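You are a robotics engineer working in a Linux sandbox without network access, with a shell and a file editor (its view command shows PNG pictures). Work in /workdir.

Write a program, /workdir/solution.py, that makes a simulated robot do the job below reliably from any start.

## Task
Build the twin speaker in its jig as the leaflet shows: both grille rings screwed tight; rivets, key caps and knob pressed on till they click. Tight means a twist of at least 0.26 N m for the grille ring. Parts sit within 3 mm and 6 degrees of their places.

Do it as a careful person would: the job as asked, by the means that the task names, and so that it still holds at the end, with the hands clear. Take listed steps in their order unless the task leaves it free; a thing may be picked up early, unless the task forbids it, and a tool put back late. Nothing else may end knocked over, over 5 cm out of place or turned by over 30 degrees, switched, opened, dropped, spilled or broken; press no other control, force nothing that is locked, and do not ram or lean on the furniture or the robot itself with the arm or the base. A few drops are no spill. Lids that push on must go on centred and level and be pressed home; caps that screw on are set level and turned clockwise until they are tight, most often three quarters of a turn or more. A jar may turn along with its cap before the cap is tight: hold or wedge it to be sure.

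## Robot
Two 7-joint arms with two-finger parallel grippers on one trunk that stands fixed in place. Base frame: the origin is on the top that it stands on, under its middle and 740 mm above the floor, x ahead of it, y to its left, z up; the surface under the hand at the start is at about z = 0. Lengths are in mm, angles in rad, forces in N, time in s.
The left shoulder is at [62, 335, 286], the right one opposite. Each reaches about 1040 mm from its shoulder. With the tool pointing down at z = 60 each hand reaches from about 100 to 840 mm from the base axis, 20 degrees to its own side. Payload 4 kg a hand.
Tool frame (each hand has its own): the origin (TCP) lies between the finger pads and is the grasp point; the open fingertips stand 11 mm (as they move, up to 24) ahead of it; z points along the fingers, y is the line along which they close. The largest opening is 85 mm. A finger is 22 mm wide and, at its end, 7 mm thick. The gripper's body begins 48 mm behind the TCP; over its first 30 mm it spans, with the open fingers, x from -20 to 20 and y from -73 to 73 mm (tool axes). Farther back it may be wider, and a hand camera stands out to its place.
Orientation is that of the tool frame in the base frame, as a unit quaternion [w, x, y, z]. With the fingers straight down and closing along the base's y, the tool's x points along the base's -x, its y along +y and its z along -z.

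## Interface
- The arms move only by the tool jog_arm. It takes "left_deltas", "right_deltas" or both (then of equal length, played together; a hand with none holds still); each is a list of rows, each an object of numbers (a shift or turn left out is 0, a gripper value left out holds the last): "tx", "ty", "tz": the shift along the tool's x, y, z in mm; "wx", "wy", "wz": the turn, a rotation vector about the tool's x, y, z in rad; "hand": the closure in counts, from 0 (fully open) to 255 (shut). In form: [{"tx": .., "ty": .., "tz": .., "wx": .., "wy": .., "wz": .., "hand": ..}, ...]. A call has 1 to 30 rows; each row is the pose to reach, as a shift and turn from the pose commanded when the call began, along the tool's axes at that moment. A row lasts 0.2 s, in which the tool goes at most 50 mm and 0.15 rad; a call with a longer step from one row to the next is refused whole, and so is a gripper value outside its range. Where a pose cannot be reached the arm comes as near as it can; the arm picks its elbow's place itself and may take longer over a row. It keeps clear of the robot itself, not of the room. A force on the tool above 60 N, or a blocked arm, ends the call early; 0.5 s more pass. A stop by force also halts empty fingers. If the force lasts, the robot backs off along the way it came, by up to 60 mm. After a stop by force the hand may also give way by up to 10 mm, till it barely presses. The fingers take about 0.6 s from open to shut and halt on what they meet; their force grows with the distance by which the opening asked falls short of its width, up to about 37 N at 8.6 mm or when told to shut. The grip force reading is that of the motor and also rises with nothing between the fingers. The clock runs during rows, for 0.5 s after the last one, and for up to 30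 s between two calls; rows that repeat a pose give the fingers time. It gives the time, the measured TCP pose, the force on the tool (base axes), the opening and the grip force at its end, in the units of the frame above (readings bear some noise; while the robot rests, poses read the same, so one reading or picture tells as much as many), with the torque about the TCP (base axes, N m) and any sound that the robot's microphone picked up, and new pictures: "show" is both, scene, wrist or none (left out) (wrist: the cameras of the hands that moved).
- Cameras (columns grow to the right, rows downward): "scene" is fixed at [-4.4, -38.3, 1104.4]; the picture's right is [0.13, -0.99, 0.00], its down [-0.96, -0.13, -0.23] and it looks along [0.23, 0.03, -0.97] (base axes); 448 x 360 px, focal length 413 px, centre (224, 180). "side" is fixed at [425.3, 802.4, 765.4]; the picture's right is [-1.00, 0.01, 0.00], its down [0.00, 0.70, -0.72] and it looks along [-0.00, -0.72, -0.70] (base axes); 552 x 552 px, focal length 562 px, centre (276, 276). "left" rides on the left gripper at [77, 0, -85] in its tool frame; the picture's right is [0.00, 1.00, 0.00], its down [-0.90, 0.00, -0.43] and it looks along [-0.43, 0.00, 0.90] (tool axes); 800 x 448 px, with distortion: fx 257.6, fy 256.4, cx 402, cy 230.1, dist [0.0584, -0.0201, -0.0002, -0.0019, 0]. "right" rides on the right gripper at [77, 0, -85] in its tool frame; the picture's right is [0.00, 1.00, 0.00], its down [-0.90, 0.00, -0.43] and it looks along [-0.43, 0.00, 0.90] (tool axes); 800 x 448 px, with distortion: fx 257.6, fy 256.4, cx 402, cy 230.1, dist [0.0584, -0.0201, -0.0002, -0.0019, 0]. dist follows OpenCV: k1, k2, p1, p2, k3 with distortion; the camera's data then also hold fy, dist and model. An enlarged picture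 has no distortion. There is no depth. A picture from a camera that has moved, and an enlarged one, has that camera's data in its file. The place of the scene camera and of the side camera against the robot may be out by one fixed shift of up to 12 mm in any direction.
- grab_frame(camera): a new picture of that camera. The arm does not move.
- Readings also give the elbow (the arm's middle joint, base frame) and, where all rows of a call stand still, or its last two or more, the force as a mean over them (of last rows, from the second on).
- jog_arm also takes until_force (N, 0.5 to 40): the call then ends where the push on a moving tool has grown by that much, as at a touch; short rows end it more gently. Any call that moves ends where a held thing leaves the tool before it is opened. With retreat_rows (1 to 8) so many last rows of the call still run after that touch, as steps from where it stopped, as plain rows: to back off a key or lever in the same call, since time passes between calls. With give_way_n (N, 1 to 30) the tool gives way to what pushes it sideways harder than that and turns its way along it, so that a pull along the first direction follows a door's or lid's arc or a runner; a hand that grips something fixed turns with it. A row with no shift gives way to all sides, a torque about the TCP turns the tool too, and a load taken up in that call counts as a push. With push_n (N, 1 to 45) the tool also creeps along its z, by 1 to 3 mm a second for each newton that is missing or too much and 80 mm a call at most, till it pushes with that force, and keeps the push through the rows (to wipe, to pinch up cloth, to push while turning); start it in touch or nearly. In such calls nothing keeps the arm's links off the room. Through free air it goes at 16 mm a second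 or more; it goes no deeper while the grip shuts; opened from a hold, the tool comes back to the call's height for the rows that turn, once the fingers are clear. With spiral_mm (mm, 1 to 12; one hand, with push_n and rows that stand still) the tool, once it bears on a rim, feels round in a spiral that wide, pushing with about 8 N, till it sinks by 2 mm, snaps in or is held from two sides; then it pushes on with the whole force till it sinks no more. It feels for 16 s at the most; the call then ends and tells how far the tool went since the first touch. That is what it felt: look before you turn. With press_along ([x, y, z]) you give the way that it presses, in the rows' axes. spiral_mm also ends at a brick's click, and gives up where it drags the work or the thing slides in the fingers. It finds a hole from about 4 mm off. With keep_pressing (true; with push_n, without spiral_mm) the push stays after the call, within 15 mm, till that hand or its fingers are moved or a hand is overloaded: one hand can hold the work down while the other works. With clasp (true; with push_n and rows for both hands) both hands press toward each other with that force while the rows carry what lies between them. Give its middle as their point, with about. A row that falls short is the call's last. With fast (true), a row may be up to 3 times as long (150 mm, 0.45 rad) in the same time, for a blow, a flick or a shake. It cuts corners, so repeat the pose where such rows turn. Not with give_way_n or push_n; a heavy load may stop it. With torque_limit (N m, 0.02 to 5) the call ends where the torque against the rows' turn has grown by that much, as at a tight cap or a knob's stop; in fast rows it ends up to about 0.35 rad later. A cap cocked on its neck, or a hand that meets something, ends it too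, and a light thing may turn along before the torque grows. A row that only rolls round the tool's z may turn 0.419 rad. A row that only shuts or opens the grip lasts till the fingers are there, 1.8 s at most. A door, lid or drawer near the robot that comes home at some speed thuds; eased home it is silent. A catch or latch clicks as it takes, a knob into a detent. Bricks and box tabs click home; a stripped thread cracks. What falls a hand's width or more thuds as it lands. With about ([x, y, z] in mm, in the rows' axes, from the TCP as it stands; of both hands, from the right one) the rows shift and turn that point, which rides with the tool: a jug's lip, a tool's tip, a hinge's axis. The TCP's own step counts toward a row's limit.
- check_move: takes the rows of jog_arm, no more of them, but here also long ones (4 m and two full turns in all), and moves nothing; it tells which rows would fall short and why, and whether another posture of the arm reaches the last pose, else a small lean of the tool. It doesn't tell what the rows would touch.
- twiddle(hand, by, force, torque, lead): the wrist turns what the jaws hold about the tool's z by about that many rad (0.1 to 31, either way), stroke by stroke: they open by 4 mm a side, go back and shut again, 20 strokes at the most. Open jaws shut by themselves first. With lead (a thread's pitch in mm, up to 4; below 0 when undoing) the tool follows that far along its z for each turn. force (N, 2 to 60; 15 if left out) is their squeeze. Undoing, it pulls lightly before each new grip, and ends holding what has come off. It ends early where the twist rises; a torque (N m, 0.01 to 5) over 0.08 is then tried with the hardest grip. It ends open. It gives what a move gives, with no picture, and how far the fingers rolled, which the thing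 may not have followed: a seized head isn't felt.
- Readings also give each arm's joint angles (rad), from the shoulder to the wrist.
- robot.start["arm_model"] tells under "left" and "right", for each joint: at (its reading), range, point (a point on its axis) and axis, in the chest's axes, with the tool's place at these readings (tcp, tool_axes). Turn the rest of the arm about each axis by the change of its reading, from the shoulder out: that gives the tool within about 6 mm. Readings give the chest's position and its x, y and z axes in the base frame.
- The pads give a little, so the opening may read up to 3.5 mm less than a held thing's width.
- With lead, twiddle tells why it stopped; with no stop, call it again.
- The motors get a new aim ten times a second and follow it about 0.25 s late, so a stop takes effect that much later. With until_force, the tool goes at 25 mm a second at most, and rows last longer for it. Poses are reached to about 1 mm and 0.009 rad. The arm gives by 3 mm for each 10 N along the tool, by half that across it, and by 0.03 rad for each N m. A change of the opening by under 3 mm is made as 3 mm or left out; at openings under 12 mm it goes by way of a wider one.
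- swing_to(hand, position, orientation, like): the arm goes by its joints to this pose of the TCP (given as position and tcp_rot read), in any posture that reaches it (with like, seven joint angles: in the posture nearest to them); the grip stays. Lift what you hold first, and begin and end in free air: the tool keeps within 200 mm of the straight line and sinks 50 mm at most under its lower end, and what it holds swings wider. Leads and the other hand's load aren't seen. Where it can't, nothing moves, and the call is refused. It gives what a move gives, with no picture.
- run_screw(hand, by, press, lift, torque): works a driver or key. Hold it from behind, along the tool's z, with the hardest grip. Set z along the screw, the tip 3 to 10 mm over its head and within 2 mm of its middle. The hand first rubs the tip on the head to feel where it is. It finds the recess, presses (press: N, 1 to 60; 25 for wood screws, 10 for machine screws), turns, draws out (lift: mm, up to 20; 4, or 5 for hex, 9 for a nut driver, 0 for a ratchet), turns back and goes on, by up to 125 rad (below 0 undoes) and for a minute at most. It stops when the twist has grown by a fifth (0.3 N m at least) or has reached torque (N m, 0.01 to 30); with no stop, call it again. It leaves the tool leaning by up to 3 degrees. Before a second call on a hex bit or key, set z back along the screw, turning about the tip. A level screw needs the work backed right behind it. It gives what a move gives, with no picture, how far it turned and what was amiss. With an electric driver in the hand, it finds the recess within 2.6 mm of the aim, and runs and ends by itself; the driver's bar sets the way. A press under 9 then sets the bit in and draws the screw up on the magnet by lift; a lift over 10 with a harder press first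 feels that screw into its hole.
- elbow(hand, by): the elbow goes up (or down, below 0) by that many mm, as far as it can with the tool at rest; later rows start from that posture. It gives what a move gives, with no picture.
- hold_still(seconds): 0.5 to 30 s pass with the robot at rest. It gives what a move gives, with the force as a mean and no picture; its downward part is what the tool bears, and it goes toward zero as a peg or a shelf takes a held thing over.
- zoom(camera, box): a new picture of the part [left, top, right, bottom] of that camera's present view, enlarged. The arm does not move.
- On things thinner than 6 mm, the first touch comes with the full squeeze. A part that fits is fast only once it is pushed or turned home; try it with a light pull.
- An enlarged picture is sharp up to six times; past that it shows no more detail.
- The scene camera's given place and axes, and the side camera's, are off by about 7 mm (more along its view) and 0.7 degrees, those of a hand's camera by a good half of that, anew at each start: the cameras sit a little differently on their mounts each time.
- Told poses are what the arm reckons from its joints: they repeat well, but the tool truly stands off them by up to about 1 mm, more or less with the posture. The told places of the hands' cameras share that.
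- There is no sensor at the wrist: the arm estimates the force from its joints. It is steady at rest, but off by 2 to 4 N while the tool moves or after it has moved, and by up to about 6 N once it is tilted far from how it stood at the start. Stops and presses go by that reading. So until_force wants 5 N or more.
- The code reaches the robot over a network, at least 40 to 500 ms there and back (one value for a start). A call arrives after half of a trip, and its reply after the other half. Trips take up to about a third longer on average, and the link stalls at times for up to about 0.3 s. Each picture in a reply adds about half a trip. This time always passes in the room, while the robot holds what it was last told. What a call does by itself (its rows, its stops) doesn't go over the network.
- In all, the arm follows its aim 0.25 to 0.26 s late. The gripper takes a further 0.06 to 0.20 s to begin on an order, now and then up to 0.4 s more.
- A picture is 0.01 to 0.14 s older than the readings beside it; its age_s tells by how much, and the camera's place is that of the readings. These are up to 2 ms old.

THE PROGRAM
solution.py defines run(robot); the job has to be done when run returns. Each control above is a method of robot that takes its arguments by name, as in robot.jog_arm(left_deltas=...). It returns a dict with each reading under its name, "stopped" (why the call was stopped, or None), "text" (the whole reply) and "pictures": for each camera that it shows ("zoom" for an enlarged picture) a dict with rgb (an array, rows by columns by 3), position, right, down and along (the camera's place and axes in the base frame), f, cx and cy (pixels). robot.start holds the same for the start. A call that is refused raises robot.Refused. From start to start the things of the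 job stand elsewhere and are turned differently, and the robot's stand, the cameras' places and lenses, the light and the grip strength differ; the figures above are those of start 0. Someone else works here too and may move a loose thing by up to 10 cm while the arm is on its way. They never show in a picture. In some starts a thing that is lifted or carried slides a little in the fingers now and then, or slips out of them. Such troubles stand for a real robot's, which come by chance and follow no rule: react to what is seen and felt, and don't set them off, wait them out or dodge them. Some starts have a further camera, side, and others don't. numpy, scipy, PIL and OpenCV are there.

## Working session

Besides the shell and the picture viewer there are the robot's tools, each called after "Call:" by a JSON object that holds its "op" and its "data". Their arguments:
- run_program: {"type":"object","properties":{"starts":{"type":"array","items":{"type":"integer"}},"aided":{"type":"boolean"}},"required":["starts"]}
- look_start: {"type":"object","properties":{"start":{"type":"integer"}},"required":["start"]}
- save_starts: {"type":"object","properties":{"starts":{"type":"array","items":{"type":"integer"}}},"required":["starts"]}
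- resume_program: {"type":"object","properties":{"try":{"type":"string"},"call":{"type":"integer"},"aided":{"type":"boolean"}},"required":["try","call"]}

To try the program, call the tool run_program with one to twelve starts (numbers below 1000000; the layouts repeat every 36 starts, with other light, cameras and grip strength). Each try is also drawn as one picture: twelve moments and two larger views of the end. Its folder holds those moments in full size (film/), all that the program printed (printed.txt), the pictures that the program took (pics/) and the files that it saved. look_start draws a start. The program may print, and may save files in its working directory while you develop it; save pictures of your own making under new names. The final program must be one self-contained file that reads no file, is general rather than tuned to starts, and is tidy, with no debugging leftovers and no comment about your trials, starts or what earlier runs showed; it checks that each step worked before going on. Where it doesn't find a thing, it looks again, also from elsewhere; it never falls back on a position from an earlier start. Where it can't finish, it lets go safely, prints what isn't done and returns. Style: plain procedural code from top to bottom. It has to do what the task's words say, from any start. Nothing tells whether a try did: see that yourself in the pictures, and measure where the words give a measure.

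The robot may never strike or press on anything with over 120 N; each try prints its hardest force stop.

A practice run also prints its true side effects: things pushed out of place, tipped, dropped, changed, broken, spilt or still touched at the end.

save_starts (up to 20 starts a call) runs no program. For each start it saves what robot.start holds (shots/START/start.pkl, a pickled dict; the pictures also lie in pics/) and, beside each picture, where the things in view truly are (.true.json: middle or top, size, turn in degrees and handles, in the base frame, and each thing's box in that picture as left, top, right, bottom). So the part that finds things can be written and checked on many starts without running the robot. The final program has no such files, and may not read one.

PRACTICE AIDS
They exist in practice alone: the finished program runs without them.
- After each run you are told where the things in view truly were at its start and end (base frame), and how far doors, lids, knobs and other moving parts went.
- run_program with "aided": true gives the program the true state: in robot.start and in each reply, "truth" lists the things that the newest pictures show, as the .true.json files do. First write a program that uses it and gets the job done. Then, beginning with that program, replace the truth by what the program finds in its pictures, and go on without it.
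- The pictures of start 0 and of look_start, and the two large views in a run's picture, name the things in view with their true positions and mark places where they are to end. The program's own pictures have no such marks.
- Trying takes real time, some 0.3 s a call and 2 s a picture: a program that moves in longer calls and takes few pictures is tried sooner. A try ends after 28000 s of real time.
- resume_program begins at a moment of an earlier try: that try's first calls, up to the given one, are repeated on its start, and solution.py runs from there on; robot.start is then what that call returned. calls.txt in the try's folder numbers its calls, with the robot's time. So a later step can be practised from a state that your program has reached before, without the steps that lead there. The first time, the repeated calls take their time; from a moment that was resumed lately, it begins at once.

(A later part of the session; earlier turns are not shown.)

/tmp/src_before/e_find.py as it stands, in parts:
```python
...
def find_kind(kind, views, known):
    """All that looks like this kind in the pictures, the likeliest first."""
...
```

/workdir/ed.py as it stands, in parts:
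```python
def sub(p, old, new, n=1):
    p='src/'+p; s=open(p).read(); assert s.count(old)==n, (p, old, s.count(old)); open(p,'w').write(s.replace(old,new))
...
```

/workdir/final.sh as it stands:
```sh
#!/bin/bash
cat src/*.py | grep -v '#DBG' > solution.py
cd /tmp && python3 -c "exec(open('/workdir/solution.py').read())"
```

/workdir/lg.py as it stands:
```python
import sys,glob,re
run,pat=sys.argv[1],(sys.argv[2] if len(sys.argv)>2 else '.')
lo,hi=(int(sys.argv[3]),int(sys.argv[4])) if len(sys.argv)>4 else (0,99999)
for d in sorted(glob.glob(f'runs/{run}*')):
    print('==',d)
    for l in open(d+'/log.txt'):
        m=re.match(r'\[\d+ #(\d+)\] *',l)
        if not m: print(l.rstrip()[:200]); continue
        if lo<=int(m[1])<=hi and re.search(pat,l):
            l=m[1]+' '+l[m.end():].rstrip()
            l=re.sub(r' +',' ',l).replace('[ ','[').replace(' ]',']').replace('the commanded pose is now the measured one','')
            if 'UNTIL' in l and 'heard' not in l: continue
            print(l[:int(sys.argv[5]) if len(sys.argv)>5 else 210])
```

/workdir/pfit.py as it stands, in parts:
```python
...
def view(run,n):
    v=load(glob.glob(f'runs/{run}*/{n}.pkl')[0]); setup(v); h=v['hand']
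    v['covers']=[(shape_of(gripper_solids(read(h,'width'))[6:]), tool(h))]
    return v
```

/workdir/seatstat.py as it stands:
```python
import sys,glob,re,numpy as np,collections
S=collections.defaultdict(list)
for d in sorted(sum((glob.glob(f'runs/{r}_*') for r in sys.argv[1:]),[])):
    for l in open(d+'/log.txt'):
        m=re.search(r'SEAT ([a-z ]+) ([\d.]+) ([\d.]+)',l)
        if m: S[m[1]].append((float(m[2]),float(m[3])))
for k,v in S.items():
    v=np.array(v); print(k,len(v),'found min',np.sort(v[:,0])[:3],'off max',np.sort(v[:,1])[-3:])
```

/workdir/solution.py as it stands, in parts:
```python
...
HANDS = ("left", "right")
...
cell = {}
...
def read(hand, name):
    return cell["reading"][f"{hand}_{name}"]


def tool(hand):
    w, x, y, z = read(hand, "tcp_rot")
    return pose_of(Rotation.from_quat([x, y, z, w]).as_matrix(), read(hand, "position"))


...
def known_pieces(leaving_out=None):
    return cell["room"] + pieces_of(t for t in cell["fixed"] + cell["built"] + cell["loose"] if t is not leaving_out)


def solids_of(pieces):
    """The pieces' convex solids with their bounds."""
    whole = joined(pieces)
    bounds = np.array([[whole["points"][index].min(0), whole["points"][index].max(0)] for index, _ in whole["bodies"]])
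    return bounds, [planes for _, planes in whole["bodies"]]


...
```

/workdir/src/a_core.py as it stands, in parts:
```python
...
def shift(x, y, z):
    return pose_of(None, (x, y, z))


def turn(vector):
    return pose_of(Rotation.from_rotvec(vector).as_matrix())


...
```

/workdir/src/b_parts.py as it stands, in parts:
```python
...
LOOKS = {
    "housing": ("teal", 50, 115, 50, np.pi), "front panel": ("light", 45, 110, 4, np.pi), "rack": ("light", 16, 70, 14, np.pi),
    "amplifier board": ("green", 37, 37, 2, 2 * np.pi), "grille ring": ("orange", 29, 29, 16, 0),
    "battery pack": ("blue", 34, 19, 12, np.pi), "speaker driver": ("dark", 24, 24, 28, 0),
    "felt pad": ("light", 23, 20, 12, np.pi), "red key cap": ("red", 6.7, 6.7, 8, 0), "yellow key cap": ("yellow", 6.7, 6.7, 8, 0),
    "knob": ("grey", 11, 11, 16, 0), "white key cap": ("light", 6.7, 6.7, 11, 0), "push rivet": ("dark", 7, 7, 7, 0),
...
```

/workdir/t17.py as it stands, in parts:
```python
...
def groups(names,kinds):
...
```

```bash
cd /workdir; python3 lg.py 038 'LOST|SLACK|no grasp|None|drag|thud|crack|force on|no way|stopped \(|out of reach' 0 9999 110 | cut -c1-120; python3 seatstat.py 038; grep -h "on top" runs/03[578]*/log.txt | wc -l;  grep -h "spiral" runs/03[578]*/log.txt | wc -l; grep -h "touch" runs/03[578]*/log.txt | grep -v '(0, 0)' | cut -c1-100
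```

```text
== runs/038_start124
288 REFUSED swing_to it found no way there; nothing moved
289 REFUSED swing_to it found no way there; nothing moved
290 REFUSED swing_to it found no way there; nothing moved
== runs/038_start125
278 no grasp [-0.02 0.4 0.26]
371 REFUSED swing_to it found no way there; nothing moved
== runs/038_start126
== runs/038_start127
307 >> swing_to ['stopped (left hand): the held thing left the tool; ']
307 LOST push rivet
== runs/038_start128
== runs/038_start129
== runs/038_start130
208 >> swing_to ['stopped (left hand): the held thing left the tool; ']
208 LOST push rivet
313 >> swing_to ['stopped (left hand): the held thing left the tool; ']
313 LOST push rivet
== runs/038_start131
188 >> swing_to ['stopped (left hand): the held thing left the tool; ']
188 LOST front panel
== runs/038_start132
318 REFUSED swing_to it found no way there; nothing moved
319 REFUSED swing_to it found no way there; nothing moved
320 REFUSED swing_to it found no way there; nothing moved
321 REFUSED swing_to it found no way there; nothing moved
== runs/038_start133
== runs/038_start134
== runs/038_start135
felt pad 24 found min [0.77 0.81 0.83] off max [1.02 1.08 1.95]
battery pack 12 found min [0.99 1.   1.  ] off max [0.84 1.09 1.75]
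amplifier board 12 found min [0.88 0.89 0.9 ] off max [0.97 1.09 1.19]
front panel 12 found min [0.8  0.81 0.83] off max [1.1  1.19 1.32]
push rivet 48 found min [0.77 0.85 0.92] off max [1.01 1.03 1.45]
speaker driver 24 found min [0.94 0.95 0.95] off max [1.15 1.17 1.25]
grille ring 50 found min [0.27 0.37 0.98] off max [1.57 1.72 2.27]
red key cap 12 found min [0.97 0.98 0.99] off max [0.61 0.77 1.13]
white key cap 12 found min [1. 1. 1.] off max [0.79 0.79 0.97]
yellow key cap 12 found min [1. 1. 1.] off max [0.81 1.02 1.14]
knob 12 found min [0.79 0.81 0.82] off max [1.07 1.17 1.28]
14
36
[532 #239]    >> jog_arm ['the left tool went since the first touch: [-0.4, 0.1, -4.9]'] {'the left 
[615 #259]    >> jog_arm ['the left tool went since the first touch: [-0.5, -0.5, -4.6]'] {'the left
[1008 #376]    >> jog_arm ['the left tool went since the first touch: [-0.1, 0.0, -4.8]'] {'the left
[1038 #363]    >> jog_arm ['the left tool went since the first touch: [-0.7, 1.0, -6.0]', 'heard: sn
[1122 #499]    >> jog_arm ['the right tool went since the first touch: [0.0, 0.7, 0.0]'] {'the right
[728 #303]    >> jog_arm ['the right tool went since the first touch: [0.0, 0.4, -0.1]'] {'the right
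[1025 #405]    >> jog_arm ['the left tool went since the first touch: [0.0, 0.3, 0.0]'] {'the left t
[1433 #572]    >> jog_arm ['the right tool went since the first touch: [0.0, 1.1, 0.0]'] {'the right
[848 #315]    >> jog_arm ['the left tool went since the first touch: [0.2, 0.5, 0.0]'] {'the left to
[970 #356]    >> jog_arm ['the right tool went since the first touch: [0.6, -0.1, -4.7]'] {'the righ
[718 #334]    >> jog_arm ['the right tool went since the first touch: [0.7, 0.0, 0.0]'] {'the right 
[446 #223]    >> jog_arm ['the left tool went since the first touch: [-0.2, -0.3, -4.9]'] {'the left
[553 #261]    >> jog_arm ['the left tool went since the first touch: [0.5, -0.1, 0.0]'] {'the left t
[1119 #510]    >> jog_arm ['the right tool went since the first touch: [0.0, 0.7, 0.0]'] {'the right
[592 #250]    >> jog_arm ['the left tool went since the first touch: [0.1, 0.8, 0.1]'] {'the left to
[404 #189]    >> jog_arm ['the left tool went since the first touch: [-0.5, 0.6, -5.7]', 'heard: sna
[494 #226]    >> jog_arm ['the left tool went since the first touch: [0.7, 0.7, 0.0]'] {'the left to
[570 #237]    >> jog_arm ['the left tool went since the first touch: [0.7, -0.3, 0.0]'] {'the left t
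[1429 #503]    >> jog_arm ['the left tool went since the first touch: [0.0, -0.2, -4.4]'] {'the left
[561 #239]    >> jog_arm ['the left tool went since the first touch: [0.0, 0.2, -4.8]'] {'the left t
[549 #242]    >> jog_arm ['the left tool went since the first touch: [0.4, -0.1, 0.0]'] {'the left t
[1192 #411]    >> jog_arm ['the left tool went since the first touch: [0.2, 0.0, -4.9]'] {'the left 
[1308 #453]    >> jog_arm ['the left tool went since the first touch: [-0.4, 2.1, -4.8]'] {'the left
[624 #286]    >> jog_arm ['the left tool went since the first touch: [0.0, 0.8, 0.0]'] {'the left to
[1087 #455]    >> jog_arm ['the right tool went since the first touch: [0.1, 0.7, 0.0]'] {'the right
[437 #213]    >> jog_arm ['the left tool went since the first touch: [1.0, 0.2, -5.0]'] {'the left t
[534 #251]    >> jog_arm ['the left tool went since the first touch: [-0.6, 0.6, -4.9]', 'stopped in
[827 #355]    >> jog_arm ['the right tool went since the first touch: [0.4, 0.8, 0.0]'] {'the right 
[702 #308]    >> jog_arm ['the left tool went since the first touch: [0.1, 0.1, -4.6]'] {'the left t
[1086 #504]    >> jog_arm ['the right tool went since the first touch: [0.5, -0.1, -2.0]'] {'the rig
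[711 #284]    >> jog_arm ['the left tool went since the first touch: [0.6, 0.0, 0.0]'] {'the left to
[625 #301]    >> jog_arm ['the right tool went since the first touch: [-0.1, 0.6, 0.0]'] {'the right
[736 #343]    >> jog_arm ['the right tool went since the first touch: [0.1, 0.4, 0.0]'] {'the right 
[600 #231]    >> jog_arm ['the left tool went since the first touch: [0.5, -0.3, -4.7]'] {'the left 
[581 #240]    >> jog_arm ['the left tool went since the first touch: [0.5, -0.2, 0.0]'] {'the left t
[695 #282]    >> jog_arm ['the left tool went since the first touch: [0.0, 0.6, -4.8]'] {'the left t
```

```bash
cd /workdir; ./final.sh; wc -l solution.py; grep -nE 'log\(|keep\(|brief\(|checkpoint|DBG|pickle|open\(|truth' solution.py | grep -v 'np.log'; awk 'length>135' solution.py | wc -l; python3 -m pyflakes solution.py 2>&1 | head; grep -n '#' solution.py | grep -v '# ---' | cut -c1-150; md5sum solution.py; cp solution.py final_v1.py
```

```text
1950 solution.py
2
python3.13: No module named pyflakes
16:# A pose is a 4 x 4 matrix; lengths are in mm.
75:# A shape is a set of convex solids, with outlines drawn on them.
331:# Each part's frame lies under its middle, with x away from the robot once it is built in.
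388:# What a part has to slip over or into, in the frame of its place.
394:# For each kind, in the order of looking for it: its colour, the half sizes and the height of the patch
395:# that it shows from above, and the turn after which it looks the same (0 for a round one).
404:# The share of a part's outline that its colour fills, where it isn't most of it.
407:# Ways to take each part: where (x, y), the turns of the tool, the width there, and the height of the
408:# fingertips for building it in and for only moving it.
420:# Parts that can be turned over from hand to hand: the width that the first hand takes, how far up from
421:# the part's underside its fingers reach, and how far down to it those of the second hand do.
425:# The leaflet's steps: the part, what it goes on, and its place there.
1055:# It may lie any way up, on the table or on anything else, so it is sought in space, in three pictures at once.
1227:# A grip is a tool pose in the part's frame, with the width between the fingers.
1568:        # A small part's distance from the camera shows poorly: along that line, keep near to how it was taken.
1629:# Where to aim, along the tool's x and y, in one try after another.
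1712:    # Twisting a ring shifts the housing in its jig, so there it is mostly the height that counts.
1754:        # Go round the open collars, which a rivet could fall into.
1777:# Points under each hand's camera (x, y on its own side) and the camera's height, for a first and a second look round.
70a2dce41084dad69a3a7085150bc903  solution.py
```

```bash
cd /workdir; awk 'length>132 {print FILENAME": "FNR": "length": "$0}' src/*.py | grep -v DBG | cut -c1-200; python3 - <<'E'
import ast,builtins
src=open('/workdir/solution.py').read(); t=ast.parse(src)
defs={n.name for n in t.body if isinstance(n,ast.FunctionDef)}
for n in t.body:
    if isinstance(n,ast.Assign):
        for x in ast.walk(n.targets[0]):
            if isinstance(x,ast.Name): defs.add(x.id)
used={x.id for x in ast.walk(t) if isinstance(x,ast.Name) and isinstance(x.ctx,ast.Load)}
print('unused',defs-used)
stored={x.id for x in ast.walk(t) if isinstance(x,ast.Name) and isinstance(x.ctx,ast.Store)}|{a.arg for x in ast.walk(t) if isinstance(x,ast.arguments) for a in x.args+[x.kwarg,x.vararg] if a}|{x.name for x in ast.walk(t) if isinstance(x,(ast.FunctionDef,ast.ExceptHandler))}|{(a.asname or a.name) for x in ast.walk(t) if isinstance(x,(ast.Import,ast.ImportFrom)) for a in x.names}
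print('undefined',used-stored-set(dir(builtins)))
E
```

```text
src/a_core.py: 282: 134:         memo["ridges"] = np.clip((size - 2) / (size + 3), 0, 1) * ((size >= ahead) & (size >= behind)) * view.get("novelty", 1), angle
src/b_parts.py: 78: 135: COLOUR_SHARES = {"amplifier board": 0.2, "grille ring": 0.25, "front panel": 0.6, "knob": 0.45, "white key cap": 0.55, "felt pad": 0.7}
src/e_find.py: 74: 136:     return [pose @ turn(Z * (k * np.pi / 2 + side * by)) for k in range(quarters) for side in (0, -1, 1)[:1 + 2 * bool(LOOKS[kind][4])]]
src/e_lost.py: 51: 135:             groups.append([shift(*places[near][scores[k, near].argmax()]) @ turns[k] for k in np.argsort(-scores[:, near].max(1))[:8]])
src/e_lost.py: 66: 135:     """A part fitted near a pose, with a score up to about 1: by its edges, by how many of them show and are new, and by its colour."""
src/e_lost.py: 88: 134:         turns = [np.eye(4)] + [turn(side * axis * min(0.9 * step / radius, 0.2)) for axis in (X, Y, Z)[:2 + spin] for side in (1, -1)]
src/e_lost.py: 132: 134:         return sum(sorted([cost for cost, _ in vantages[hand]] + [9] * 12)[:12]) + np.linalg.norm(tool(hand)[:2, 3] - point[:2]) / 100
src/g_hand.py: 172: 136:         cost, pose = best_pose(giver, [meet @ twin @ inverse(held["grip"]) for twin in twins], held["width"], solids_of(known_pieces()),
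src/i_job.py: 22: 133:                 held=dict.fromkeys(HANDS), fixed=[], built=[], loose=[], failed=[], heard="", gain={}, table=[(0, -700), (760, 700)])
src/i_job.py: 23: 133:     cell["shoulder"] = {hand: np.array(start["arm_model"][hand]["point"][0]) * [1, 1, 0] + start["chest position"] for hand in HANDS}
src/i_job.py: 40: 135:             cell["fixed"] = cell["fixed"] or [thing for thing in find_kind("housing", views, cell["room"])[:1] if thing["score"] > 0.3]
unused {'run'}
undefined set()
```

```bash
cd /workdir; python3 - <<'E'
from ed import *
sub('a_core.py','''        memo["ridges"] = np.clip((size - 2) / (size + 3), 0, 1) * ((size >= ahead) & (size >= behind)) * view.get("novelty", 1), angle
''','''        crest = (size >= ahead) & (size >= behind)
        memo["ridges"] = np.clip((size - 2) / (size + 3), 0, 1) * crest * view.get("novelty", 1), angle
''')
sub('b_parts.py','''"knob": 0.45, "white key cap": 0.55, "felt pad": 0.7}''','''"knob": 0.45,
                 "white key cap": 0.55, "felt pad": 0.7}''')
sub('e_find.py','''    return [pose @ turn(Z * (k * np.pi / 2 + side * by)) for k in range(quarters) for side in (0, -1, 1)[:1 + 2 * bool(LOOKS[kind][4])]]
''','''    sides = (0, -1, 1) if LOOKS[kind][4] else (0,)
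    return [pose @ turn(Z * (k * np.pi / 2 + side * by)) for k in range(quarters) for side in sides]
''')
sub('e_lost.py','''            groups.append([shift(*places[near][scores[k, near].argmax()]) @ turns[k] for k in np.argsort(-scores[:, near].max(1))[:8]])
''','''            likeliest = np.argsort(-scores[:, near].max(1))[:8]
            groups.append([shift(*places[near][scores[k, near].argmax()]) @ turns[k] for k in likeliest])
''')
sub('e_lost.py','''with a score up to about 1: by its edges, by how many of them show and are new, and by its colour."""''','''with a score up to about 1: by its edges, how many of them show and are new, and its colour."""''')
sub('e_lost.py','''        turns = [np.eye(4)] + [turn(side * axis * min(0.9 * step / radius, 0.2)) for axis in (X, Y, Z)[:2 + spin] for side in (1, -1)]
''','''        angle = min(0.9 * step / radius, 0.2)
        turns = [np.eye(4)] + [turn(side * axis * angle) for axis in (X, Y, Z)[:2 + spin] for side in (1, -1)]
''')
sub('e_lost.py','''        return sum(sorted([cost for cost, _ in vantages[hand]] + [9] * 12)[:12]) + np.linalg.norm(tool(hand)[:2, 3] - point[:2]) / 100
''','''        costs = sorted([cost for cost, _ in vantages[hand]] + [9] * 12)[:12]
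        return sum(costs) + np.linalg.norm(tool(hand)[:2, 3] - point[:2]) / 100
''')
sub('g_hand.py','''for twin in twins], held["width"], solids_of(known_pieces()),
                               lambda pose''','''for twin in twins], held["width"],
                               solids_of(known_pieces()), lambda pose''')
sub('i_job.py','''heard="", gain={}, table=[(0, -700), (760, 700)])
    cell["shoulder"] = {hand: np.array(start["arm_model"][hand]["point"][0]) * [1, 1, 0] + start["chest position"] for hand in HANDS}
    cell["in vain"], cell["doubtful"] = [], []
''','''doubtful=[], heard="", gain={})
    cell["shoulder"] = {hand: np.array(start["arm_model"][hand]["point"][0]) * [1, 1, 0] + start["chest position"]
                        for hand in HANDS}
    cell["in vain"], cell["table"] = [], [(0, -700), (760, 700)]
''')
sub('i_job.py','''            cell["fixed"] = cell["fixed"] or [thing for thing in find_kind("housing", views, cell["room"])[:1] if thing["score"] > 0.3]
''','''            if not cell["fixed"]:
                cell["fixed"] = [thing for thing in find_kind("housing", views, cell["room"])[:1] if thing["score"] > 0.3]
''')
E
./final.sh; awk 'length>132' solution.py | wc -l; diff final_v1.py solution.py | grep '^>' | cut -c1-140; cp solution.py final_v2.py; md5sum solution.py
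```

```text
0
>         crest = (size >= ahead) & (size >= behind)
>         memo["ridges"] = np.clip((size - 2) / (size + 3), 0, 1) * crest * view.get("novelty", 1), angle
> COLOUR_SHARES = {"amplifier board": 0.2, "grille ring": 0.25, "front panel": 0.6, "knob": 0.45,
>                  "white key cap": 0.55, "felt pad": 0.7}
>     sides = (0, -1, 1) if LOOKS[kind][4] else (0,)
>     return [pose @ turn(Z * (k * np.pi / 2 + side * by)) for k in range(quarters) for side in sides]
>             likeliest = np.argsort(-scores[:, near].max(1))[:8]
>             groups.append([shift(*places[near][scores[k, near].argmax()]) @ turns[k] for k in likeliest])
>     """A part fitted near a pose, with a score up to about 1: by its edges, how many of them show and are new, and its colour."""
>         angle = min(0.9 * step / radius, 0.2)
>         turns = [np.eye(4)] + [turn(side * axis * angle) for axis in (X, Y, Z)[:2 + spin] for side in (1, -1)]
>         costs = sorted([cost for cost, _ in vantages[hand]] + [9] * 12)[:12]
>         return sum(costs) + np.linalg.norm(tool(hand)[:2, 3] - point[:2]) / 100
>         cost, pose = best_pose(giver, [meet @ twin @ inverse(held["grip"]) for twin in twins], held["width"],
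>                                solids_of(known_pieces()), lambda pose: 20 * (pose[2, 2] - pose[2, 0]))
>                 held=dict.fromkeys(HANDS), fixed=[], built=[], loose=[], failed=[], doubtful=[], heard="", gain={})
>     cell["shoulder"] = {hand: np.array(start["arm_model"][hand]["point"][0]) * [1, 1, 0] + start["chest position"]
>                         for hand in HANDS}
>     cell["in vain"], cell["table"] = [], [(0, -700), (760, 700)]
>             if not cell["fixed"]:
>                 cell["fixed"] = [thing for thing in find_kind("housing", views, cell["room"])[:1] if thing["score"] > 0.3]
1bc5bf7b4154fffdd2aa35d5d555eedf  solution.py
```

Call:
{"op": "run_program", "data": {"starts": [136,137,138,139,140,141,142,143,144,145,146,147]}}

```text
start 136: the program ran to its end; ended at 1458 s after 571 calls; force stops 0; side effects: none; picture: runs/039_start136/film.png
truly, at the start (base frame, mm): battery pack middle [385.0, 202.0, 10.0], turned 74.0 degrees; felt pad middle [423.0, 128.0, 8.0], turned 76.0 degrees; felt pad middle [166.0, 323.0, 8.0], turned 129.0 degrees; amplifier board middle [452.0, 33.0, 15.0], turned 98.0 degrees; front panel middle [425.0, 377.0, 7.0], turned 119.0 degrees; speaker driver middle [310.0, -445.0, 17.0], turned -58.0 degrees; speaker driver middle [130.0, -171.0, 17.0], turned 162.0 degrees; grille ring middle [283.0, -213.0, 10.0], turned -37.0 degrees; grille ring middle [189.0, -256.0, 10.0], turned 165.0 degrees; push rivet middle [151.0, -64.0, 12.0], turned -147.0 degrees; push rivet middle [414.0, -163.0, 12.0], turned -102.0 degrees; push rivet middle [502.0, -368.0, 12.0], turned -105.0 degrees; push rivet middle [544.0, -336.0, 12.0], turned 93.0 degrees; red key cap middle [405.0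, -339.0, 6.0], turned -102.0 degrees; white key cap middle [484.0, -221.0, 6.0], turned 168.0 degrees; yellow key cap middle [349.0, -204.0, 6.0], turned -32.0 degrees
truly, at the end (base frame, mm): battery pack middle [310.0, -9.0, 22.0], turned 90.0 degrees; felt pad middle [309.0, 59.0, 20.0], turned 90.0 degrees; felt pad middle [310.0, -77.0, 20.0], turned 90.0 degrees; amplifier board middle [309.0, -9.0, 50.0], turned -90.0 degrees; front panel middle [310.0, -10.0, 55.0], turned 90.0 degrees; speaker driver middle [309.0, 56.0, 53.0], turned -103.0 degrees; speaker driver middle [310.0, -76.0, 53.0], turned 76.0 degrees; grille ring middle [309.0, 56.0, 64.0], turned 115.0 degrees; grille ring middle [310.0, -76.0, 64.0], turned -177.0 degrees; push rivet middle [346.0, -110.0, 53.0], turned -78.0 degrees; push rivet middle [274.0, -111.0, 53.0], turned 178.0 degrees; push rivet middle [274.0, 91.0, 53.0], turned 29.0 degrees; push rivet middle [346.0, 92.0, 53.0], turned 161.0 degrees; red key cap middle [293.0, 9.0, 62.0], turned -27.0 degrees; white key cap middle [293.0, -9.0, 62.0], turned -72.0 degrees; yellow key cap middle [293.0, -27.0, 62.0], turned 24.0 degrees
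The speaker is built.

start 137: the program ran to its end; ended at 1477 s after 572 calls; force stops 0; side effects: none; picture: runs/039_start137/film.png
truly, at the start (base frame, mm): battery pack middle [185.0, 47.0, 10.0], turned -83.0 degrees; felt pad middle [247.0, 283.0, 8.0], turned -135.0 degrees; felt pad middle [328.0, 207.0, 8.0], turned -41.0 degrees; amplifier board middle [448.0, 70.0, 15.0], turned 41.0 degrees; front panel middle [440.0, 266.0, 7.0], turned -98.0 degrees; speaker driver middle [598.0, -295.0, 17.0], turned -57.0 degrees; speaker driver middle [375.0, -397.0, 17.0], turned 44.0 degrees; grille ring middle [320.0, -222.0, 10.0], turned 46.0 degrees; grille ring middle [597.0, -415.0, 10.0], turned -100.0 degrees; push rivet middle [532.0, -82.0, 12.0], turned -20.0 degrees; push rivet middle [168.0, -9.0, 12.0], turned 133.0 degrees; push rivet middle [519.0, -279.0, 12.0], turned -48.0 degrees; push rivet middle [386.0, -105.0, 9.0], turned -7.0 degrees; red key cap middle [393.0, -208.0, 6.0], turned 96.0 degrees; white key cap middle [119.0, -84.0, 6.0], turned -34.0 degrees; yellow key cap middle [546.0, -355.0, 6.0], turned -176.0 degrees
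truly, at the end (base frame, mm): battery pack middle [309.0, -9.0, 22.0], turned -89.0 degrees; felt pad middle [310.0, -78.0, 20.0], turned -89.0 degrees; felt pad middle [310.0, 59.0, 20.0], turned 90.0 degrees; amplifier board middle [310.0, -9.0, 50.0], turned -90.0 degrees; front panel middle [309.0, -10.0, 55.0], turned -90.0 degrees; speaker driver middle [310.0, -76.0, 53.0], turned 109.0 degrees; speaker driver middle [309.0, 57.0, 53.0], turned -16.0 degrees; grille ring middle [309.0, 56.0, 64.0], turned -177.0 degrees; grille ring middle [309.0, -76.0, 64.0], turned 171.0 degrees; push rivet middle [274.0, -111.0, 53.0], turned 81.0 degrees; push rivet middle [346.0, -111.0, 53.0], turned -103.0 degrees; push rivet middle [274.0, 91.0, 53.0], turned -87.0 degrees; push rivet middle [346.0, 91.0, 53.0], turned -179.0 degrees; red key cap middle [294.0, 9.0, 62.0], turned 66.0 degrees; white key cap middle [294.0, -9.0, 62.0], turned -139.0 degrees; yellow key cap middle [294.0, -27.0, 62.0], turned -85.0 degrees
The speaker is built.

start 138: the program ran to its end; ended at 1278 s after 574 calls; force stops 0; side effects: none; picture: runs/039_start138/film.png
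truly, at the start (base frame, mm): battery pack middle [225.0, 433.0, 10.0], turned -55.0 degrees; felt pad middle [304.0, 232.0, 8.0], turned 46.0 degrees; felt pad middle [160.0, 317.0, 8.0], turned -139.0 degrees; amplifier board middle [433.0, 64.0, 15.0], turned 125.0 degrees; front panel middle [430.0, 277.0, 7.0], turned -99.0 degrees; speaker driver middle [365.0, -215.0, 17.0], turned -173.0 degrees; speaker driver middle [117.0, -113.0, 17.0], turned -52.0 degrees; grille ring middle [240.0, -233.0, 10.0], turned -38.0 degrees; grille ring middle [225.0, -449.0, 10.0], turned 20.0 degrees; push rivet middle [566.0, 241.0, 12.0], turned -88.0 degrees; push rivet middle [500.0, -40.0, 12.0], turned -57.0 degrees; push rivet middle [473.0, -215.0, 12.0], turned 10.0 degrees; push rivet middle [516.0, -195.0, 12.0], turned 76.0 degrees; red key cap middle [401.0, -286.0, 6.0], turned -60.0 degrees; white key cap middle [421.0, -131.0, 6.0], turned 38.0 degrees; yellow key cap middle [513.0, -252.0, 6.0], turned 69.0 degrees
truly, at the end (base frame, mm): battery pack middle [309.0, -10.0, 22.0], turned -89.0 degrees; felt pad middle [310.0, 58.0, 20.0], turned -89.0 degrees; felt pad middle [310.0, -78.0, 20.0], turned 90.0 degrees; amplifier board middle [310.0, -9.0, 50.0], turned -90.0 degrees; front panel middle [310.0, -9.0, 55.0], turned -89.0 degrees; speaker driver middle [310.0, 57.0, 53.0], turned 157.0 degrees; speaker driver middle [311.0, -76.0, 53.0], turned -123.0 degrees; grille ring middle [309.0, 57.0, 64.0], turned 114.0 degrees; grille ring middle [311.0, -75.0, 64.0], turned 99.0 degrees; push rivet middle [347.0, -110.0, 53.0], turned -138.0 degrees; push rivet middle [273.0, 91.0, 53.0], turned 12.0 degrees; push rivet middle [275.0,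 -111.0, 53.0], turned 66.0 degrees; push rivet middle [345.0, 92.0, 53.0], turned 179.0 degrees; red key cap middle [294.0, 9.0, 62.0], turned 15.0 degrees; white key cap middle [294.0, -9.0, 62.0], turned -112.0 degrees; yellow key cap middle [294.0, -27.0, 62.0], turned 145.0 degrees
The speaker is built.

start 139: the program ran to its end; ended at 1250 s after 558 calls; force stops 0; side effects: none; picture: runs/039_start139/film.png
truly, at the start (base frame, mm): battery pack middle [181.0, 216.0, 10.0], turned 148.0 degrees; felt pad middle [271.0, 192.0, 8.0], turned 94.0 degrees; felt pad middle [133.0, 442.0, 8.0], turned -142.0 degrees; amplifier board middle [489.0, 92.0, 15.0], turned -93.0 degrees; front panel middle [445.0, 301.0, 7.0], turned -63.0 degrees; speaker driver middle [510.0, -192.0, 17.0], turned -98.0 degrees; speaker driver middle [257.0, -303.0, 17.0], turned -135.0 degrees; grille ring middle [176.0, -49.0, 10.0], turned 155.0 degrees; grille ring middle [302.0, -442.0, 10.0], turned 104.0 degrees; push rivet middle [244.0, -214.0, 12.0], turned 162.0 degrees; push rivet middle [153.0, 40.0, 12.0], turned 164.0 degrees; push rivet middle [172.0, -181.0, 12.0], turned -146.0 degrees; red key cap middle [501.0, -368.0, 6.0], turned 179.0 degrees; white key cap middle [412.0, -15.0, 6.0], turned -123.0 degrees; yellow key cap middle [467.0, 7.0, 6.0], turned -87.0 degrees; volume knob middle [368.0, -389.0, 9.0], turned -60.0 degrees
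truly, at the end (base frame, mm): battery pack middle [310.0, -9.0, 22.0], turned -90.0 degrees; felt pad middle [310.0, 58.0, 20.0], turned -89.0 degrees; felt pad middle [311.0, -77.0, 20.0], turned -90.0 degrees; amplifier board middle [310.0, -9.0, 50.0], turned -90.0 degrees; front panel middle [310.0, -9.0, 55.0], turned -90.0 degrees; speaker driver middle [309.0, 57.0, 53.0], turned 172.0 degrees; speaker driver middle [310.0, -75.0, 53.0], turned 166.0 degrees; grille ring middle [309.0, 57.0, 64.0], turned 172.0 degrees; grille ring middle [310.0, -75.0, 64.0], turned -102.0 degrees; push rivet middle [346.0, 92.0, 53.0], turned 34.0 degrees; push rivet middle [274.0, 91.0, 53.0], turned 77.0 degrees; push rivet middle [275.0, -111.0, 53.0], turned -50.0 degrees; push rivet middle [347.0, -110.0, 53.0], turned -46.0 degrees; red key cap middle [294.0, 9.0, 62.0], turned -106.0 degrees; white key cap middle [294.0, -9.0, 62.0], turned 162.0 degrees; yellow key cap middle [295.0, -27.0, 62.0], turned -72.0 degrees
The speaker is built.

start 140: the program ran to its end; ended at 1633 s after 658 calls; force stops 0; side effects: none; picture: runs/039_start140/film.png
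truly, at the start (base frame, mm): battery pack middle [197.0, 267.0, 10.0], turned -120.0 degrees; felt pad middle [315.0, 318.0, 8.0], turned 21.0 degrees; felt pad middle [296.0, 556.0, 8.0], turned 133.0 degrees; amplifier board middle [479.0, 187.0, 15.0], turned 102.0 degrees; front panel middle [482.0, 463.0, 7.0], turned 14.0 degrees; speaker driver middle [175.0, -122.0, 17.0], turned -116.0 degrees; speaker driver middle [126.0, -215.0, 17.0], turned -43.0 degrees; grille ring middle [316.0, -108.0, 10.0], turned 9.0 degrees; grille ring middle [411.0, -122.0, 10.0], turned -98.0 degrees; push rivet middle [486.0, -11.0, 12.0], turned 144.0 degrees; push rivet middle [400.0, 103.0, 12.0], turned -171.0 degrees; push rivet middle [550.0, -228.0, 12.0], turned 151.0 degrees; push rivet middle [275.0, -249.0, 12.0], turned -122.0 degrees; red key cap middle [378.0, -266.0, 6.0], turned 176.0 degrees; white key cap middle [430.0, -368.0, 6.0], turned 94.0 degrees; yellow key cap middle [504.0, -304.0, 6.0], turned -157.0 degrees
truly, at the end (base frame, mm): battery pack middle [310.0, 90.0, 22.0], turned -90.0 degrees; felt pad middle [310.0, 22.0, 20.0], turned 90.0 degrees; felt pad middle [310.0, 158.0, 20.0], turned -90.0 degrees; amplifier board middle [310.0, 90.0, 50.0], turned -89.0 degrees; front panel middle [309.0, 90.0, 55.0], turned -90.0 degrees; speaker driver middle [309.0, 156.0, 53.0], turned -131.0 degrees; speaker driver middle [310.0, 23.0, 53.0], turned -42.0 degrees; grille ring middle [309.0, 156.0, 64.0], turned 147.0 degrees; grille ring middle [310.0, 24.0, 64.0], turned 130.0 degrees; push rivet middle [274.0, 191.0, 53.0], turned 157.0 degrees; push rivet middle [274.0, -11.0, 53.0], turned -161.0 degrees; push rivet middle [346.0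, 191.0, 53.0], turned 119.0 degrees; push rivet middle [346.0, -11.0, 53.0], turned 167.0 degrees; red key cap middle [294.0, 108.0, 62.0], turned -134.0 degrees; white key cap middle [294.0, 90.0, 62.0], turned -176.0 degrees; yellow key cap middle [295.0, 72.0, 62.0], turned -67.0 degrees
The speaker is built.

start 141: the program ran to its end; ended at 1150 s after 501 calls; force stops 0; side effects: none; picture: runs/039_start141/film.png
truly, at the start (base frame, mm): battery pack middle [346.0, 419.0, 10.0], turned -66.0 degrees; felt pad middle [130.0, 243.0, 8.0], turned -147.0 degrees; felt pad middle [211.0, 107.0, 8.0], turned 5.0 degrees; amplifier board middle [437.0, 222.0, 15.0], turned -96.0 degrees; front panel middle [574.0, 401.0, 7.0], turned 130.0 degrees; speaker driver middle [147.0, -106.0, 17.0], turned -120.0 degrees; speaker driver middle [490.0, -324.0, 17.0], turned 77.0 degrees; grille ring middle [299.0, -124.0, 10.0], turned 159.0 degrees; grille ring middle [348.0, -261.0, 10.0], turned -42.0 degrees; push rivet middle [495.0, 133.0, 12.0], turned -91.0 degrees; push rivet middle [449.0, 114.0, 12.0], turned 180.0 degrees; push rivet middle [499.0, 105.0, 12.0], turned 98.0 degrees; push rivet middle [153.0, -230.0, 12.0], turned 140.0 degrees; red key cap middle [495.0, -111.0, 6.0], turned -33.0 degrees; white key cap middle [396.0, -127.0, 6.0], turned -116.0 degrees; yellow key cap middle [259.0, -283.0, 6.0], turned 23.0 degrees
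truly, at the end (base frame, mm): battery pack middle [310.0, 91.0, 22.0], turned -89.0 degrees; felt pad middle [310.0, 22.0, 20.0], turned -90.0 degrees; felt pad middle [310.0, 159.0, 20.0], turned -90.0 degrees; amplifier board middle [311.0, 91.0, 50.0], turned -90.0 degrees; front panel middle [310.0, 90.0, 55.0], turned 90.0 degrees; speaker driver middle [311.0, 24.0, 53.0], turned 16.0 degrees; speaker driver middle [310.0, 157.0, 53.0], turned 2.0 degrees; grille ring middle [309.0, 156.0, 64.0], turned -63.0 degrees; grille ring middle [310.0, 24.0, 64.0], turned -157.0 degrees; push rivet middle [275.0, -11.0, 53.0], turned 106.0 degrees; push rivet middle [346.0, 192.0, 53.0], turned -180.0 degrees; push rivet middle [274.0, 191.0, 53.0], turned -66.0 degrees; push rivet middle [347.0, -10.0, 53.0], turned -66.0 degrees; red key cap middle [295.0, 109.0, 62.0], turned -2.0 degrees; white key cap middle [295.0, 91.0, 62.0], turned -56.0 degrees; yellow key cap middle [295.0, 73.0, 62.0], turned -167.0 degrees
The speaker is built.

start 142: the program ran to its end; ended at 1626 s after 606 calls; force stops 0; side effects: none; picture: runs/039_start142/film.png
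truly, at the start (base frame, mm): battery pack middle [162.0, 326.0, 10.0], turned 46.0 degrees; felt pad middle [277.0, 398.0, 8.0], turned 130.0 degrees; felt pad middle [236.0, 523.0, 8.0], turned 160.0 degrees; amplifier board middle [437.0, 295.0, 15.0], turned -113.0 degrees; front panel middle [481.0, 448.0, 7.0], turned 12.0 degrees; speaker driver middle [414.0, -199.0, 17.0], turned 46.0 degrees; speaker driver middle [180.0, 9.0, 17.0], turned 107.0 degrees; grille ring middle [523.0, -171.0, 10.0], turned -170.0 degrees; grille ring middle [265.0, -273.0, 10.0], turned -29.0 degrees; push rivet middle [256.0, -133.0, 12.0], turned 46.0 degrees; push rivet middle [497.0, 215.0, 12.0], turned 20.0 degrees; push rivet middle [328.0, -81.0, 12.0], turned -127.0 degrees; push rivet middle [409.0, 178.0, 12.0], turned 121.0 degrees; red key cap middle [218.0, 196.0, 6.0], turned -174.0 degrees; white key cap middle [442.0, -73.0, 6.0], turned -21.0 degrees; yellow key cap middle [208.0, -187.0, 6.0], turned 118.0 degrees
truly, at the end (base frame, mm): battery pack middle [309.0, 140.0, 22.0], turned -90.0 degrees; felt pad middle [310.0, 208.0, 20.0], turned -90.0 degrees; felt pad middle [310.0, 72.0, 20.0], turned -90.0 degrees; amplifier board middle [309.0, 141.0, 50.0], turned -90.0 degrees; front panel middle [310.0, 140.0, 55.0], turned -90.0 degrees; speaker driver middle [309.0, 206.0, 53.0], turned 17.0 degrees; speaker driver middle [309.0, 74.0, 53.0], turned 133.0 degrees; grille ring middle [309.0, 206.0, 64.0], turned -50.0 degrees; grille ring middle [310.0, 74.0, 64.0], turned -76.0 degrees; push rivet middle [346.0, 40.0, 53.0], turned -145.0 degrees; push rivet middle [274.0, 241.0, 53.0], turned -64.0 degrees; push rivet middle [346.0,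 242.0, 53.0], turned 51.0 degrees; push rivet middle [274.0, 39.0, 53.0], turned -47.0 degrees; red key cap middle [293.0, 159.0, 62.0], turned -99.0 degrees; white key cap middle [293.0, 141.0, 62.0], turned 39.0 degrees; yellow key cap middle [293.0, 123.0, 62.0], turned 104.0 degrees
The speaker is built.

start 143: the program ran to its end; ended at 1486 s after 602 calls; force stops 0; side effects: none; picture: runs/039_start143/film.png
truly, at the start (base frame, mm): battery pack middle [99.0, 201.0, 10.0], turned -1.0 degrees; felt pad middle [174.0, 214.0, 8.0], turned -32.0 degrees; felt pad middle [166.0, 337.0, 8.0], turned -166.0 degrees; amplifier board middle [350.0, 245.0, 15.0], turned 179.0 degrees; front panel middle [555.0, 370.0, 7.0], turned 118.0 degrees; speaker driver middle [164.0, -173.0, 17.0], turned 4.0 degrees; speaker driver middle [411.0, -219.0, 17.0], turned 9.0 degrees; grille ring middle [294.0, -245.0, 10.0], turned -96.0 degrees; grille ring middle [531.0, -383.0, 10.0], turned 23.0 degrees; push rivet middle [417.0, -305.0, 12.0], turned 82.0 degrees; push rivet middle [349.0, -296.0, 12.0], turned 28.0 degrees; push rivet middle [461.0, 113.0, 12.0], turned 151.0 degrees; push rivet middle [226.0, -186.0, 12.0], turned 176.0 degrees; red key cap middle [512.0, -293.0, 6.0], turned -10.0 degrees; white key cap middle [294.0, -469.0, 6.0], turned 143.0 degrees; yellow key cap middle [466.0, -296.0, 6.0], turned 110.0 degrees
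truly, at the end (base frame, mm): battery pack middle [310.0, -10.0, 22.0], turned -90.0 degrees; felt pad middle [310.0, 59.0, 20.0], turned -89.0 degrees; felt pad middle [311.0, -77.0, 20.0], turned -90.0 degrees; amplifier board middle [311.0, -10.0, 50.0], turned -90.0 degrees; front panel middle [310.0, -10.0, 55.0], turned 90.0 degrees; speaker driver middle [311.0, -76.0, 53.0], turned -100.0 degrees; speaker driver middle [310.0, 56.0, 53.0], turned -21.0 degrees; grille ring middle [310.0, -76.0, 64.0], turned -140.0 degrees; grille ring middle [310.0, 56.0, 64.0], turned 116.0 degrees; push rivet middle [346.0, 91.0, 53.0], turned 97.0 degrees; push rivet middle [275.0, -111.0, 53.0], turned -27.0 degrees; push rivet middle [274.0, 91.0, 53.0], turned 119.0 degrees; push rivet middle [347.0, -111.0, 53.0], turned 154.0 degrees; red key cap middle [295.0, 8.0, 62.0], turned 65.0 degrees; white key cap middle [295.0, -10.0, 62.0], turned 37.0 degrees; yellow key cap middle [295.0, -28.0, 62.0], turned -160.0 degrees
The speaker is built.

start 144: the program ran to its end; ended at 1457 s after 565 calls; force stops 0; side effects: none; picture: runs/039_start144/film.png
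truly, at the start (base frame, mm): battery pack middle [297.0, 313.0, 10.0], turned -171.0 degrees; felt pad middle [266.0, 193.0, 8.0], turned -100.0 degrees; felt pad middle [294.0, 420.0, 8.0], turned -179.0 degrees; amplifier board middle [450.0, 133.0, 15.0], turned -14.0 degrees; front panel middle [546.0, 370.0, 7.0], turned 32.0 degrees; speaker driver middle [417.0, -44.0, 17.0], turned -75.0 degrees; speaker driver middle [500.0, -112.0, 17.0], turned -98.0 degrees; grille ring middle [557.0, -287.0, 10.0], turned -39.0 degrees; grille ring middle [406.0, -303.0, 10.0], turned -127.0 degrees; push rivet middle [390.0, -213.0, 12.0], turned -45.0 degrees; push rivet middle [516.0, -182.0, 12.0], turned -54.0 degrees; push rivet middle [567.0, -392.0, 12.0], turned -92.0 degrees; push rivet middle [199.0, -321.0, 12.0], turned 57.0 degrees; red key cap middle [479.0, -234.0, 6.0], turned -27.0 degrees; white key cap middle [503.0, 59.0, 6.0], turned 39.0 degrees; yellow key cap middle [244.0, -188.0, 6.0], turned -67.0 degrees
truly, at the end (base frame, mm): battery pack middle [310.0, -10.0, 22.0], turned 90.0 degrees; felt pad middle [310.0, 58.0, 20.0], turned 91.0 degrees; felt pad middle [311.0, -78.0, 20.0], turned 90.0 degrees; amplifier board middle [311.0, -11.0, 50.0], turned -89.0 degrees; front panel middle [310.0, -10.0, 55.0], turned 90.0 degrees; speaker driver middle [310.0, 56.0, 53.0], turned -135.0 degrees; speaker driver middle [311.0, -77.0, 53.0], turned -13.0 degrees; grille ring middle [310.0, -76.0, 64.0], turned -65.0 degrees; grille ring middle [309.0, 56.0, 64.0], turned -33.0 degrees; push rivet middle [275.0, -112.0, 53.0], turned -11.0 degrees; push rivet middle [274.0, 90.0, 53.0], turned 56.0 degrees; push rivet middle [346.0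, 91.0, 53.0], turned -73.0 degrees; push rivet middle [347.0, -111.0, 53.0], turned 65.0 degrees; red key cap middle [294.0, 7.0, 62.0], turned 34.0 degrees; white key cap middle [295.0, -11.0, 62.0], turned 11.0 degrees; yellow key cap middle [295.0, -29.0, 62.0], turned -81.0 degrees
The speaker is built.

start 145: the program ran to its end; ended at 1261 s after 524 calls; force stops 0; side effects: none; picture: runs/039_start145/film.png
truly, at the start (base frame, mm): battery pack middle [270.0, 404.0, 10.0], turned 23.0 degrees; felt pad middle [145.0, 435.0, 8.0], turned -80.0 degrees; felt pad middle [254.0, 495.0, 8.0], turned -42.0 degrees; amplifier board middle [481.0, 166.0, 15.0], turned -123.0 degrees; front panel middle [469.0, 361.0, 7.0], turned 113.0 degrees; speaker driver middle [420.0, -124.0, 17.0], turned 132.0 degrees; speaker driver middle [508.0, -77.0, 17.0], turned 157.0 degrees; grille ring middle [281.0, -173.0, 10.0], turned 26.0 degrees; grille ring middle [388.0, -228.0, 10.0], turned 34.0 degrees; push rivet middle [191.0, 106.0, 12.0], turned -42.0 degrees; push rivet middle [218.0, 194.0, 12.0], turned -22.0 degrees; push rivet middle [424.0, -354.0, 12.0], turned 85.0 degrees; push rivet middle [385.0, -79.0, 12.0], turned -98.0 degrees; red key cap middle [163.0, -3.0, 6.0], turned 44.0 degrees; white key cap middle [347.0, -330.0, 6.0], turned -121.0 degrees; yellow key cap middle [428.0, -321.0, 6.0], turned 122.0 degrees
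truly, at the end (base frame, mm): battery pack middle [310.0, 91.0, 22.0], turned -90.0 degrees; felt pad middle [310.0, 159.0, 20.0], turned 90.0 degrees; felt pad middle [310.0, 23.0, 20.0], turned 90.0 degrees; amplifier board middle [310.0, 91.0, 50.0], turned -90.0 degrees; front panel middle [310.0, 91.0, 55.0], turned 90.0 degrees; speaker driver middle [310.0, 157.0, 53.0], turned 87.0 degrees; speaker driver middle [310.0, 24.0, 53.0], turned -146.0 degrees; grille ring middle [310.0, 25.0, 64.0], turned -31.0 degrees; grille ring middle [309.0, 157.0, 64.0], turned 171.0 degrees; push rivet middle [275.0, -11.0, 53.0], turned 12.0 degrees; push rivet middle [347.0, -10.0, 53.0], turned 80.0 degrees; push rivet middle [274.0, 191.0, 53.0], turned -99.0 degrees; push rivet middle [346.0, 192.0, 53.0], turned 145.0 degrees; red key cap middle [294.0, 109.0, 62.0], turned 28.0 degrees; white key cap middle [294.0, 91.0, 62.0], turned -31.0 degrees; yellow key cap middle [294.0, 73.0, 62.0], turned -147.0 degrees
The speaker is built.

start 146: the program ran to its end; ended at 1334 s after 533 calls; force stops 0; side effects: none; picture: runs/039_start146/film.png
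truly, at the start (base frame, mm): battery pack middle [169.0, 267.0, 10.0], turned 33.0 degrees; felt pad middle [286.0, 300.0, 8.0], turned -167.0 degrees; felt pad middle [148.0, 463.0, 8.0], turned 31.0 degrees; amplifier board middle [454.0, 260.0, 15.0], turned -68.0 degrees; front panel middle [393.0, 467.0, 7.0], turned -62.0 degrees; speaker driver middle [418.0, -176.0, 17.0], turned 138.0 degrees; speaker driver middle [535.0, -287.0, 17.0], turned 147.0 degrees; grille ring middle [195.0, -154.0, 10.0], turned 141.0 degrees; grille ring middle [238.0, -280.0, 10.0], turned 176.0 degrees; push rivet middle [439.0, -87.0, 12.0], turned 34.0 degrees; push rivet middle [474.0, -201.0, 12.0], turned 154.0 degrees; push rivet middle [316.0, -166.0, 12.0], turned -68.0 degrees; push rivet middle [454.0, -286.0, 12.0], turned 173.0 degrees; red key cap middle [525.0, 51.0, 6.0], turned -159.0 degrees; white key cap middle [396.0, 40.0, 6.0], turned -142.0 degrees; yellow key cap middle [364.0, -100.0, 6.0], turned -99.0 degrees
truly, at the end (base frame, mm): battery pack middle [310.0, 90.0, 22.0], turned 91.0 degrees; felt pad middle [309.0, 158.0, 20.0], turned 91.0 degrees; felt pad middle [310.0, 23.0, 20.0], turned 90.0 degrees; amplifier board middle [310.0, 91.0, 50.0], turned -90.0 degrees; front panel middle [310.0, 91.0, 55.0], turned -89.0 degrees; speaker driver middle [308.0, 156.0, 53.0], turned 109.0 degrees; speaker driver middle [310.0, 25.0, 53.0], turned -122.0 degrees; grille ring middle [309.0, 157.0, 64.0], turned -64.0 degrees; grille ring middle [310.0, 25.0, 64.0], turned 132.0 degrees; push rivet middle [347.0, -10.0, 53.0], turned -64.0 degrees; push rivet middle [345.0, 192.0, 53.0], turned 117.0 degrees; push rivet middle [275.0,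 -11.0, 53.0], turned 52.0 degrees; push rivet middle [273.0, 191.0, 53.0], turned 114.0 degrees; red key cap middle [294.0, 109.0, 62.0], turned -158.0 degrees; white key cap middle [294.0, 91.0, 62.0], turned -51.0 degrees; yellow key cap middle [294.0, 73.0, 62.0], turned -38.0 degrees
The speaker is built.

start 147: the program ran to its end; ended at 1625 s after 650 calls; force stops 0; side effects: none; picture: runs/039_start147/film.png
truly, at the start (base frame, mm): battery pack middle [212.0, 211.0, 10.0], turned -7.0 degrees; felt pad middle [194.0, 397.0, 8.0], turned 53.0 degrees; felt pad middle [93.0, 142.0, 8.0], turned -121.0 degrees; amplifier board middle [114.0, -7.0, 15.0], turned -153.0 degrees; front panel middle [390.0, 325.0, 7.0], turned -160.0 degrees; speaker driver middle [340.0, -215.0, 17.0], turned 157.0 degrees; speaker driver middle [250.0, -287.0, 17.0], turned 155.0 degrees; grille ring middle [497.0, -276.0, 10.0], turned -129.0 degrees; grille ring middle [398.0, -298.0, 10.0], turned 73.0 degrees; push rivet middle [282.0, 197.0, 12.0], turned 45.0 degrees; push rivet middle [423.0, 117.0, 12.0], turned -9.0 degrees; push rivet middle [204.0, -196.0, 12.0], turned -61.0 degrees; push rivet middle [374.0, 4.0, 12.0], turned -68.0 degrees; red key cap middle [338.0, -288.0, 6.0], turned 63.0 degrees; white key cap middle [326.0, -357.0, 6.0], turned 30.0 degrees; yellow key cap middle [57.0, -91.0, 6.0], turned -34.0 degrees
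truly, at the end (base frame, mm): battery pack middle [260.0, -9.0, 22.0], turned -89.0 degrees; felt pad middle [259.0, 58.0, 20.0], turned -89.0 degrees; felt pad middle [260.0, -78.0, 20.0], turned 90.0 degrees; amplifier board middle [261.0, -9.0, 50.0], turned -90.0 degrees; front panel middle [259.0, -9.0, 55.0], turned -90.0 degrees; speaker driver middle [259.0, 57.0, 53.0], turned 127.0 degrees; speaker driver middle [261.0, -76.0, 53.0], turned -53.0 degrees; grille ring middle [260.0, -75.0, 64.0], turned -145.0 degrees; grille ring middle [259.0, 57.0, 64.0], turned 167.0 degrees; push rivet middle [224.0, -111.0, 53.0], turned 15.0 degrees; push rivet middle [224.0, 91.0, 53.0], turned -19.0 degrees; push rivet middle [296.0, -110.0, 53.0], turned 91.0 degrees; push rivet middle [296.0, 92.0, 53.0], turned 21.0 degrees; red key cap middle [245.0, 9.0, 62.0], turned 124.0 degrees; white key cap middle [245.0, -9.0, 62.0], turned -60.0 degrees; yellow key cap middle [245.0, -27.0, 62.0], turned -78.0 degrees
The speaker is built.
```

```bash
cd /workdir; ls runs/039_start136; ls runs/039_start136/pics | tail -4; ls runs/039_start136/pics | wc -l; cut -d' ' -f4- runs/039_start140/calls.txt | sort | uniq -c; f=$(ls runs/039_start136/pics/*.json | tail -1); cat $f | head -c 600; python3 - <<'E'
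import glob,cv2,numpy as np
ims=[]
for d in sorted(glob.glob('runs/039_*')):
    im=cv2.imread(d+'/film.png'); ims.append(im.shape)
print(ims[0])
E
```

```text
calls.txt
film
film.png
pics
printed.txt
solution.py
621_zoom.json
621_zoom.png
622_zoom.json
622_zoom.png
254
    329 jog_arm
    166 swing_to
      2 twiddle
    161 zoom
{"position": [397.0, -10.7, 199.8], "right": [-0.0015, -1.0, 0.0016], "down": [-0.9045, 0.002, 0.4265], "along": [-0.4265, -0.0008, -0.9045], "f": 413.4, "cx": 404.1, "cy": 311.5, "age_s": 0.112}(1000, 1280, 3)
```

```bash
cd /workdir; python3 - <<'E'
import glob,cv2,numpy as np
tiles=[]
for d in sorted(glob.glob('runs/039_*')):
    im=cv2.imread(d+'/film.png')[600:,:640]
    hsv=cv2.cvtColor(im,cv2.COLOR_BGR2HSV)
    m=((hsv[...,0]>140)&(hsv[...,0]<160)&(hsv[...,1]>180)&(hsv[...,2]>180))
    f=sorted(glob.glob(d+'/film/*'))[-1]
    full=cv2.imread(f); h=cv2.cvtColor(full,cv2.COLOR_BGR2HSV)
    o=((h[...,0]>4)&(h[...,0]<16)&(h[...,1]>150)&(h[...,2]>110))
    ys,xs=np.nonzero(o); cx,cy=(int(np.median(xs)),int(np.median(ys))) if len(xs) else (full.shape[1]//2,full.shape[0]//2)
    cx,cy=int(xs.mean()),int(ys.mean())
    s=full.shape[1]//9
    t=cv2.resize(full[max(cy-s,0):cy+s,max(cx-s,0):cx+s],(330,330),interpolation=cv2.INTER_CUBIC)
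    cv2.putText(t,d[-3:],(5,22),0,0.7,(0,255,255),2); tiles.append(t)
print(full.shape)
cv2.imwrite('v/a.png',np.vstack([np.hstack(tiles[k:k+4]) for k in (0,4,8)]))
E
```

```text
(400, 640, 3)
```

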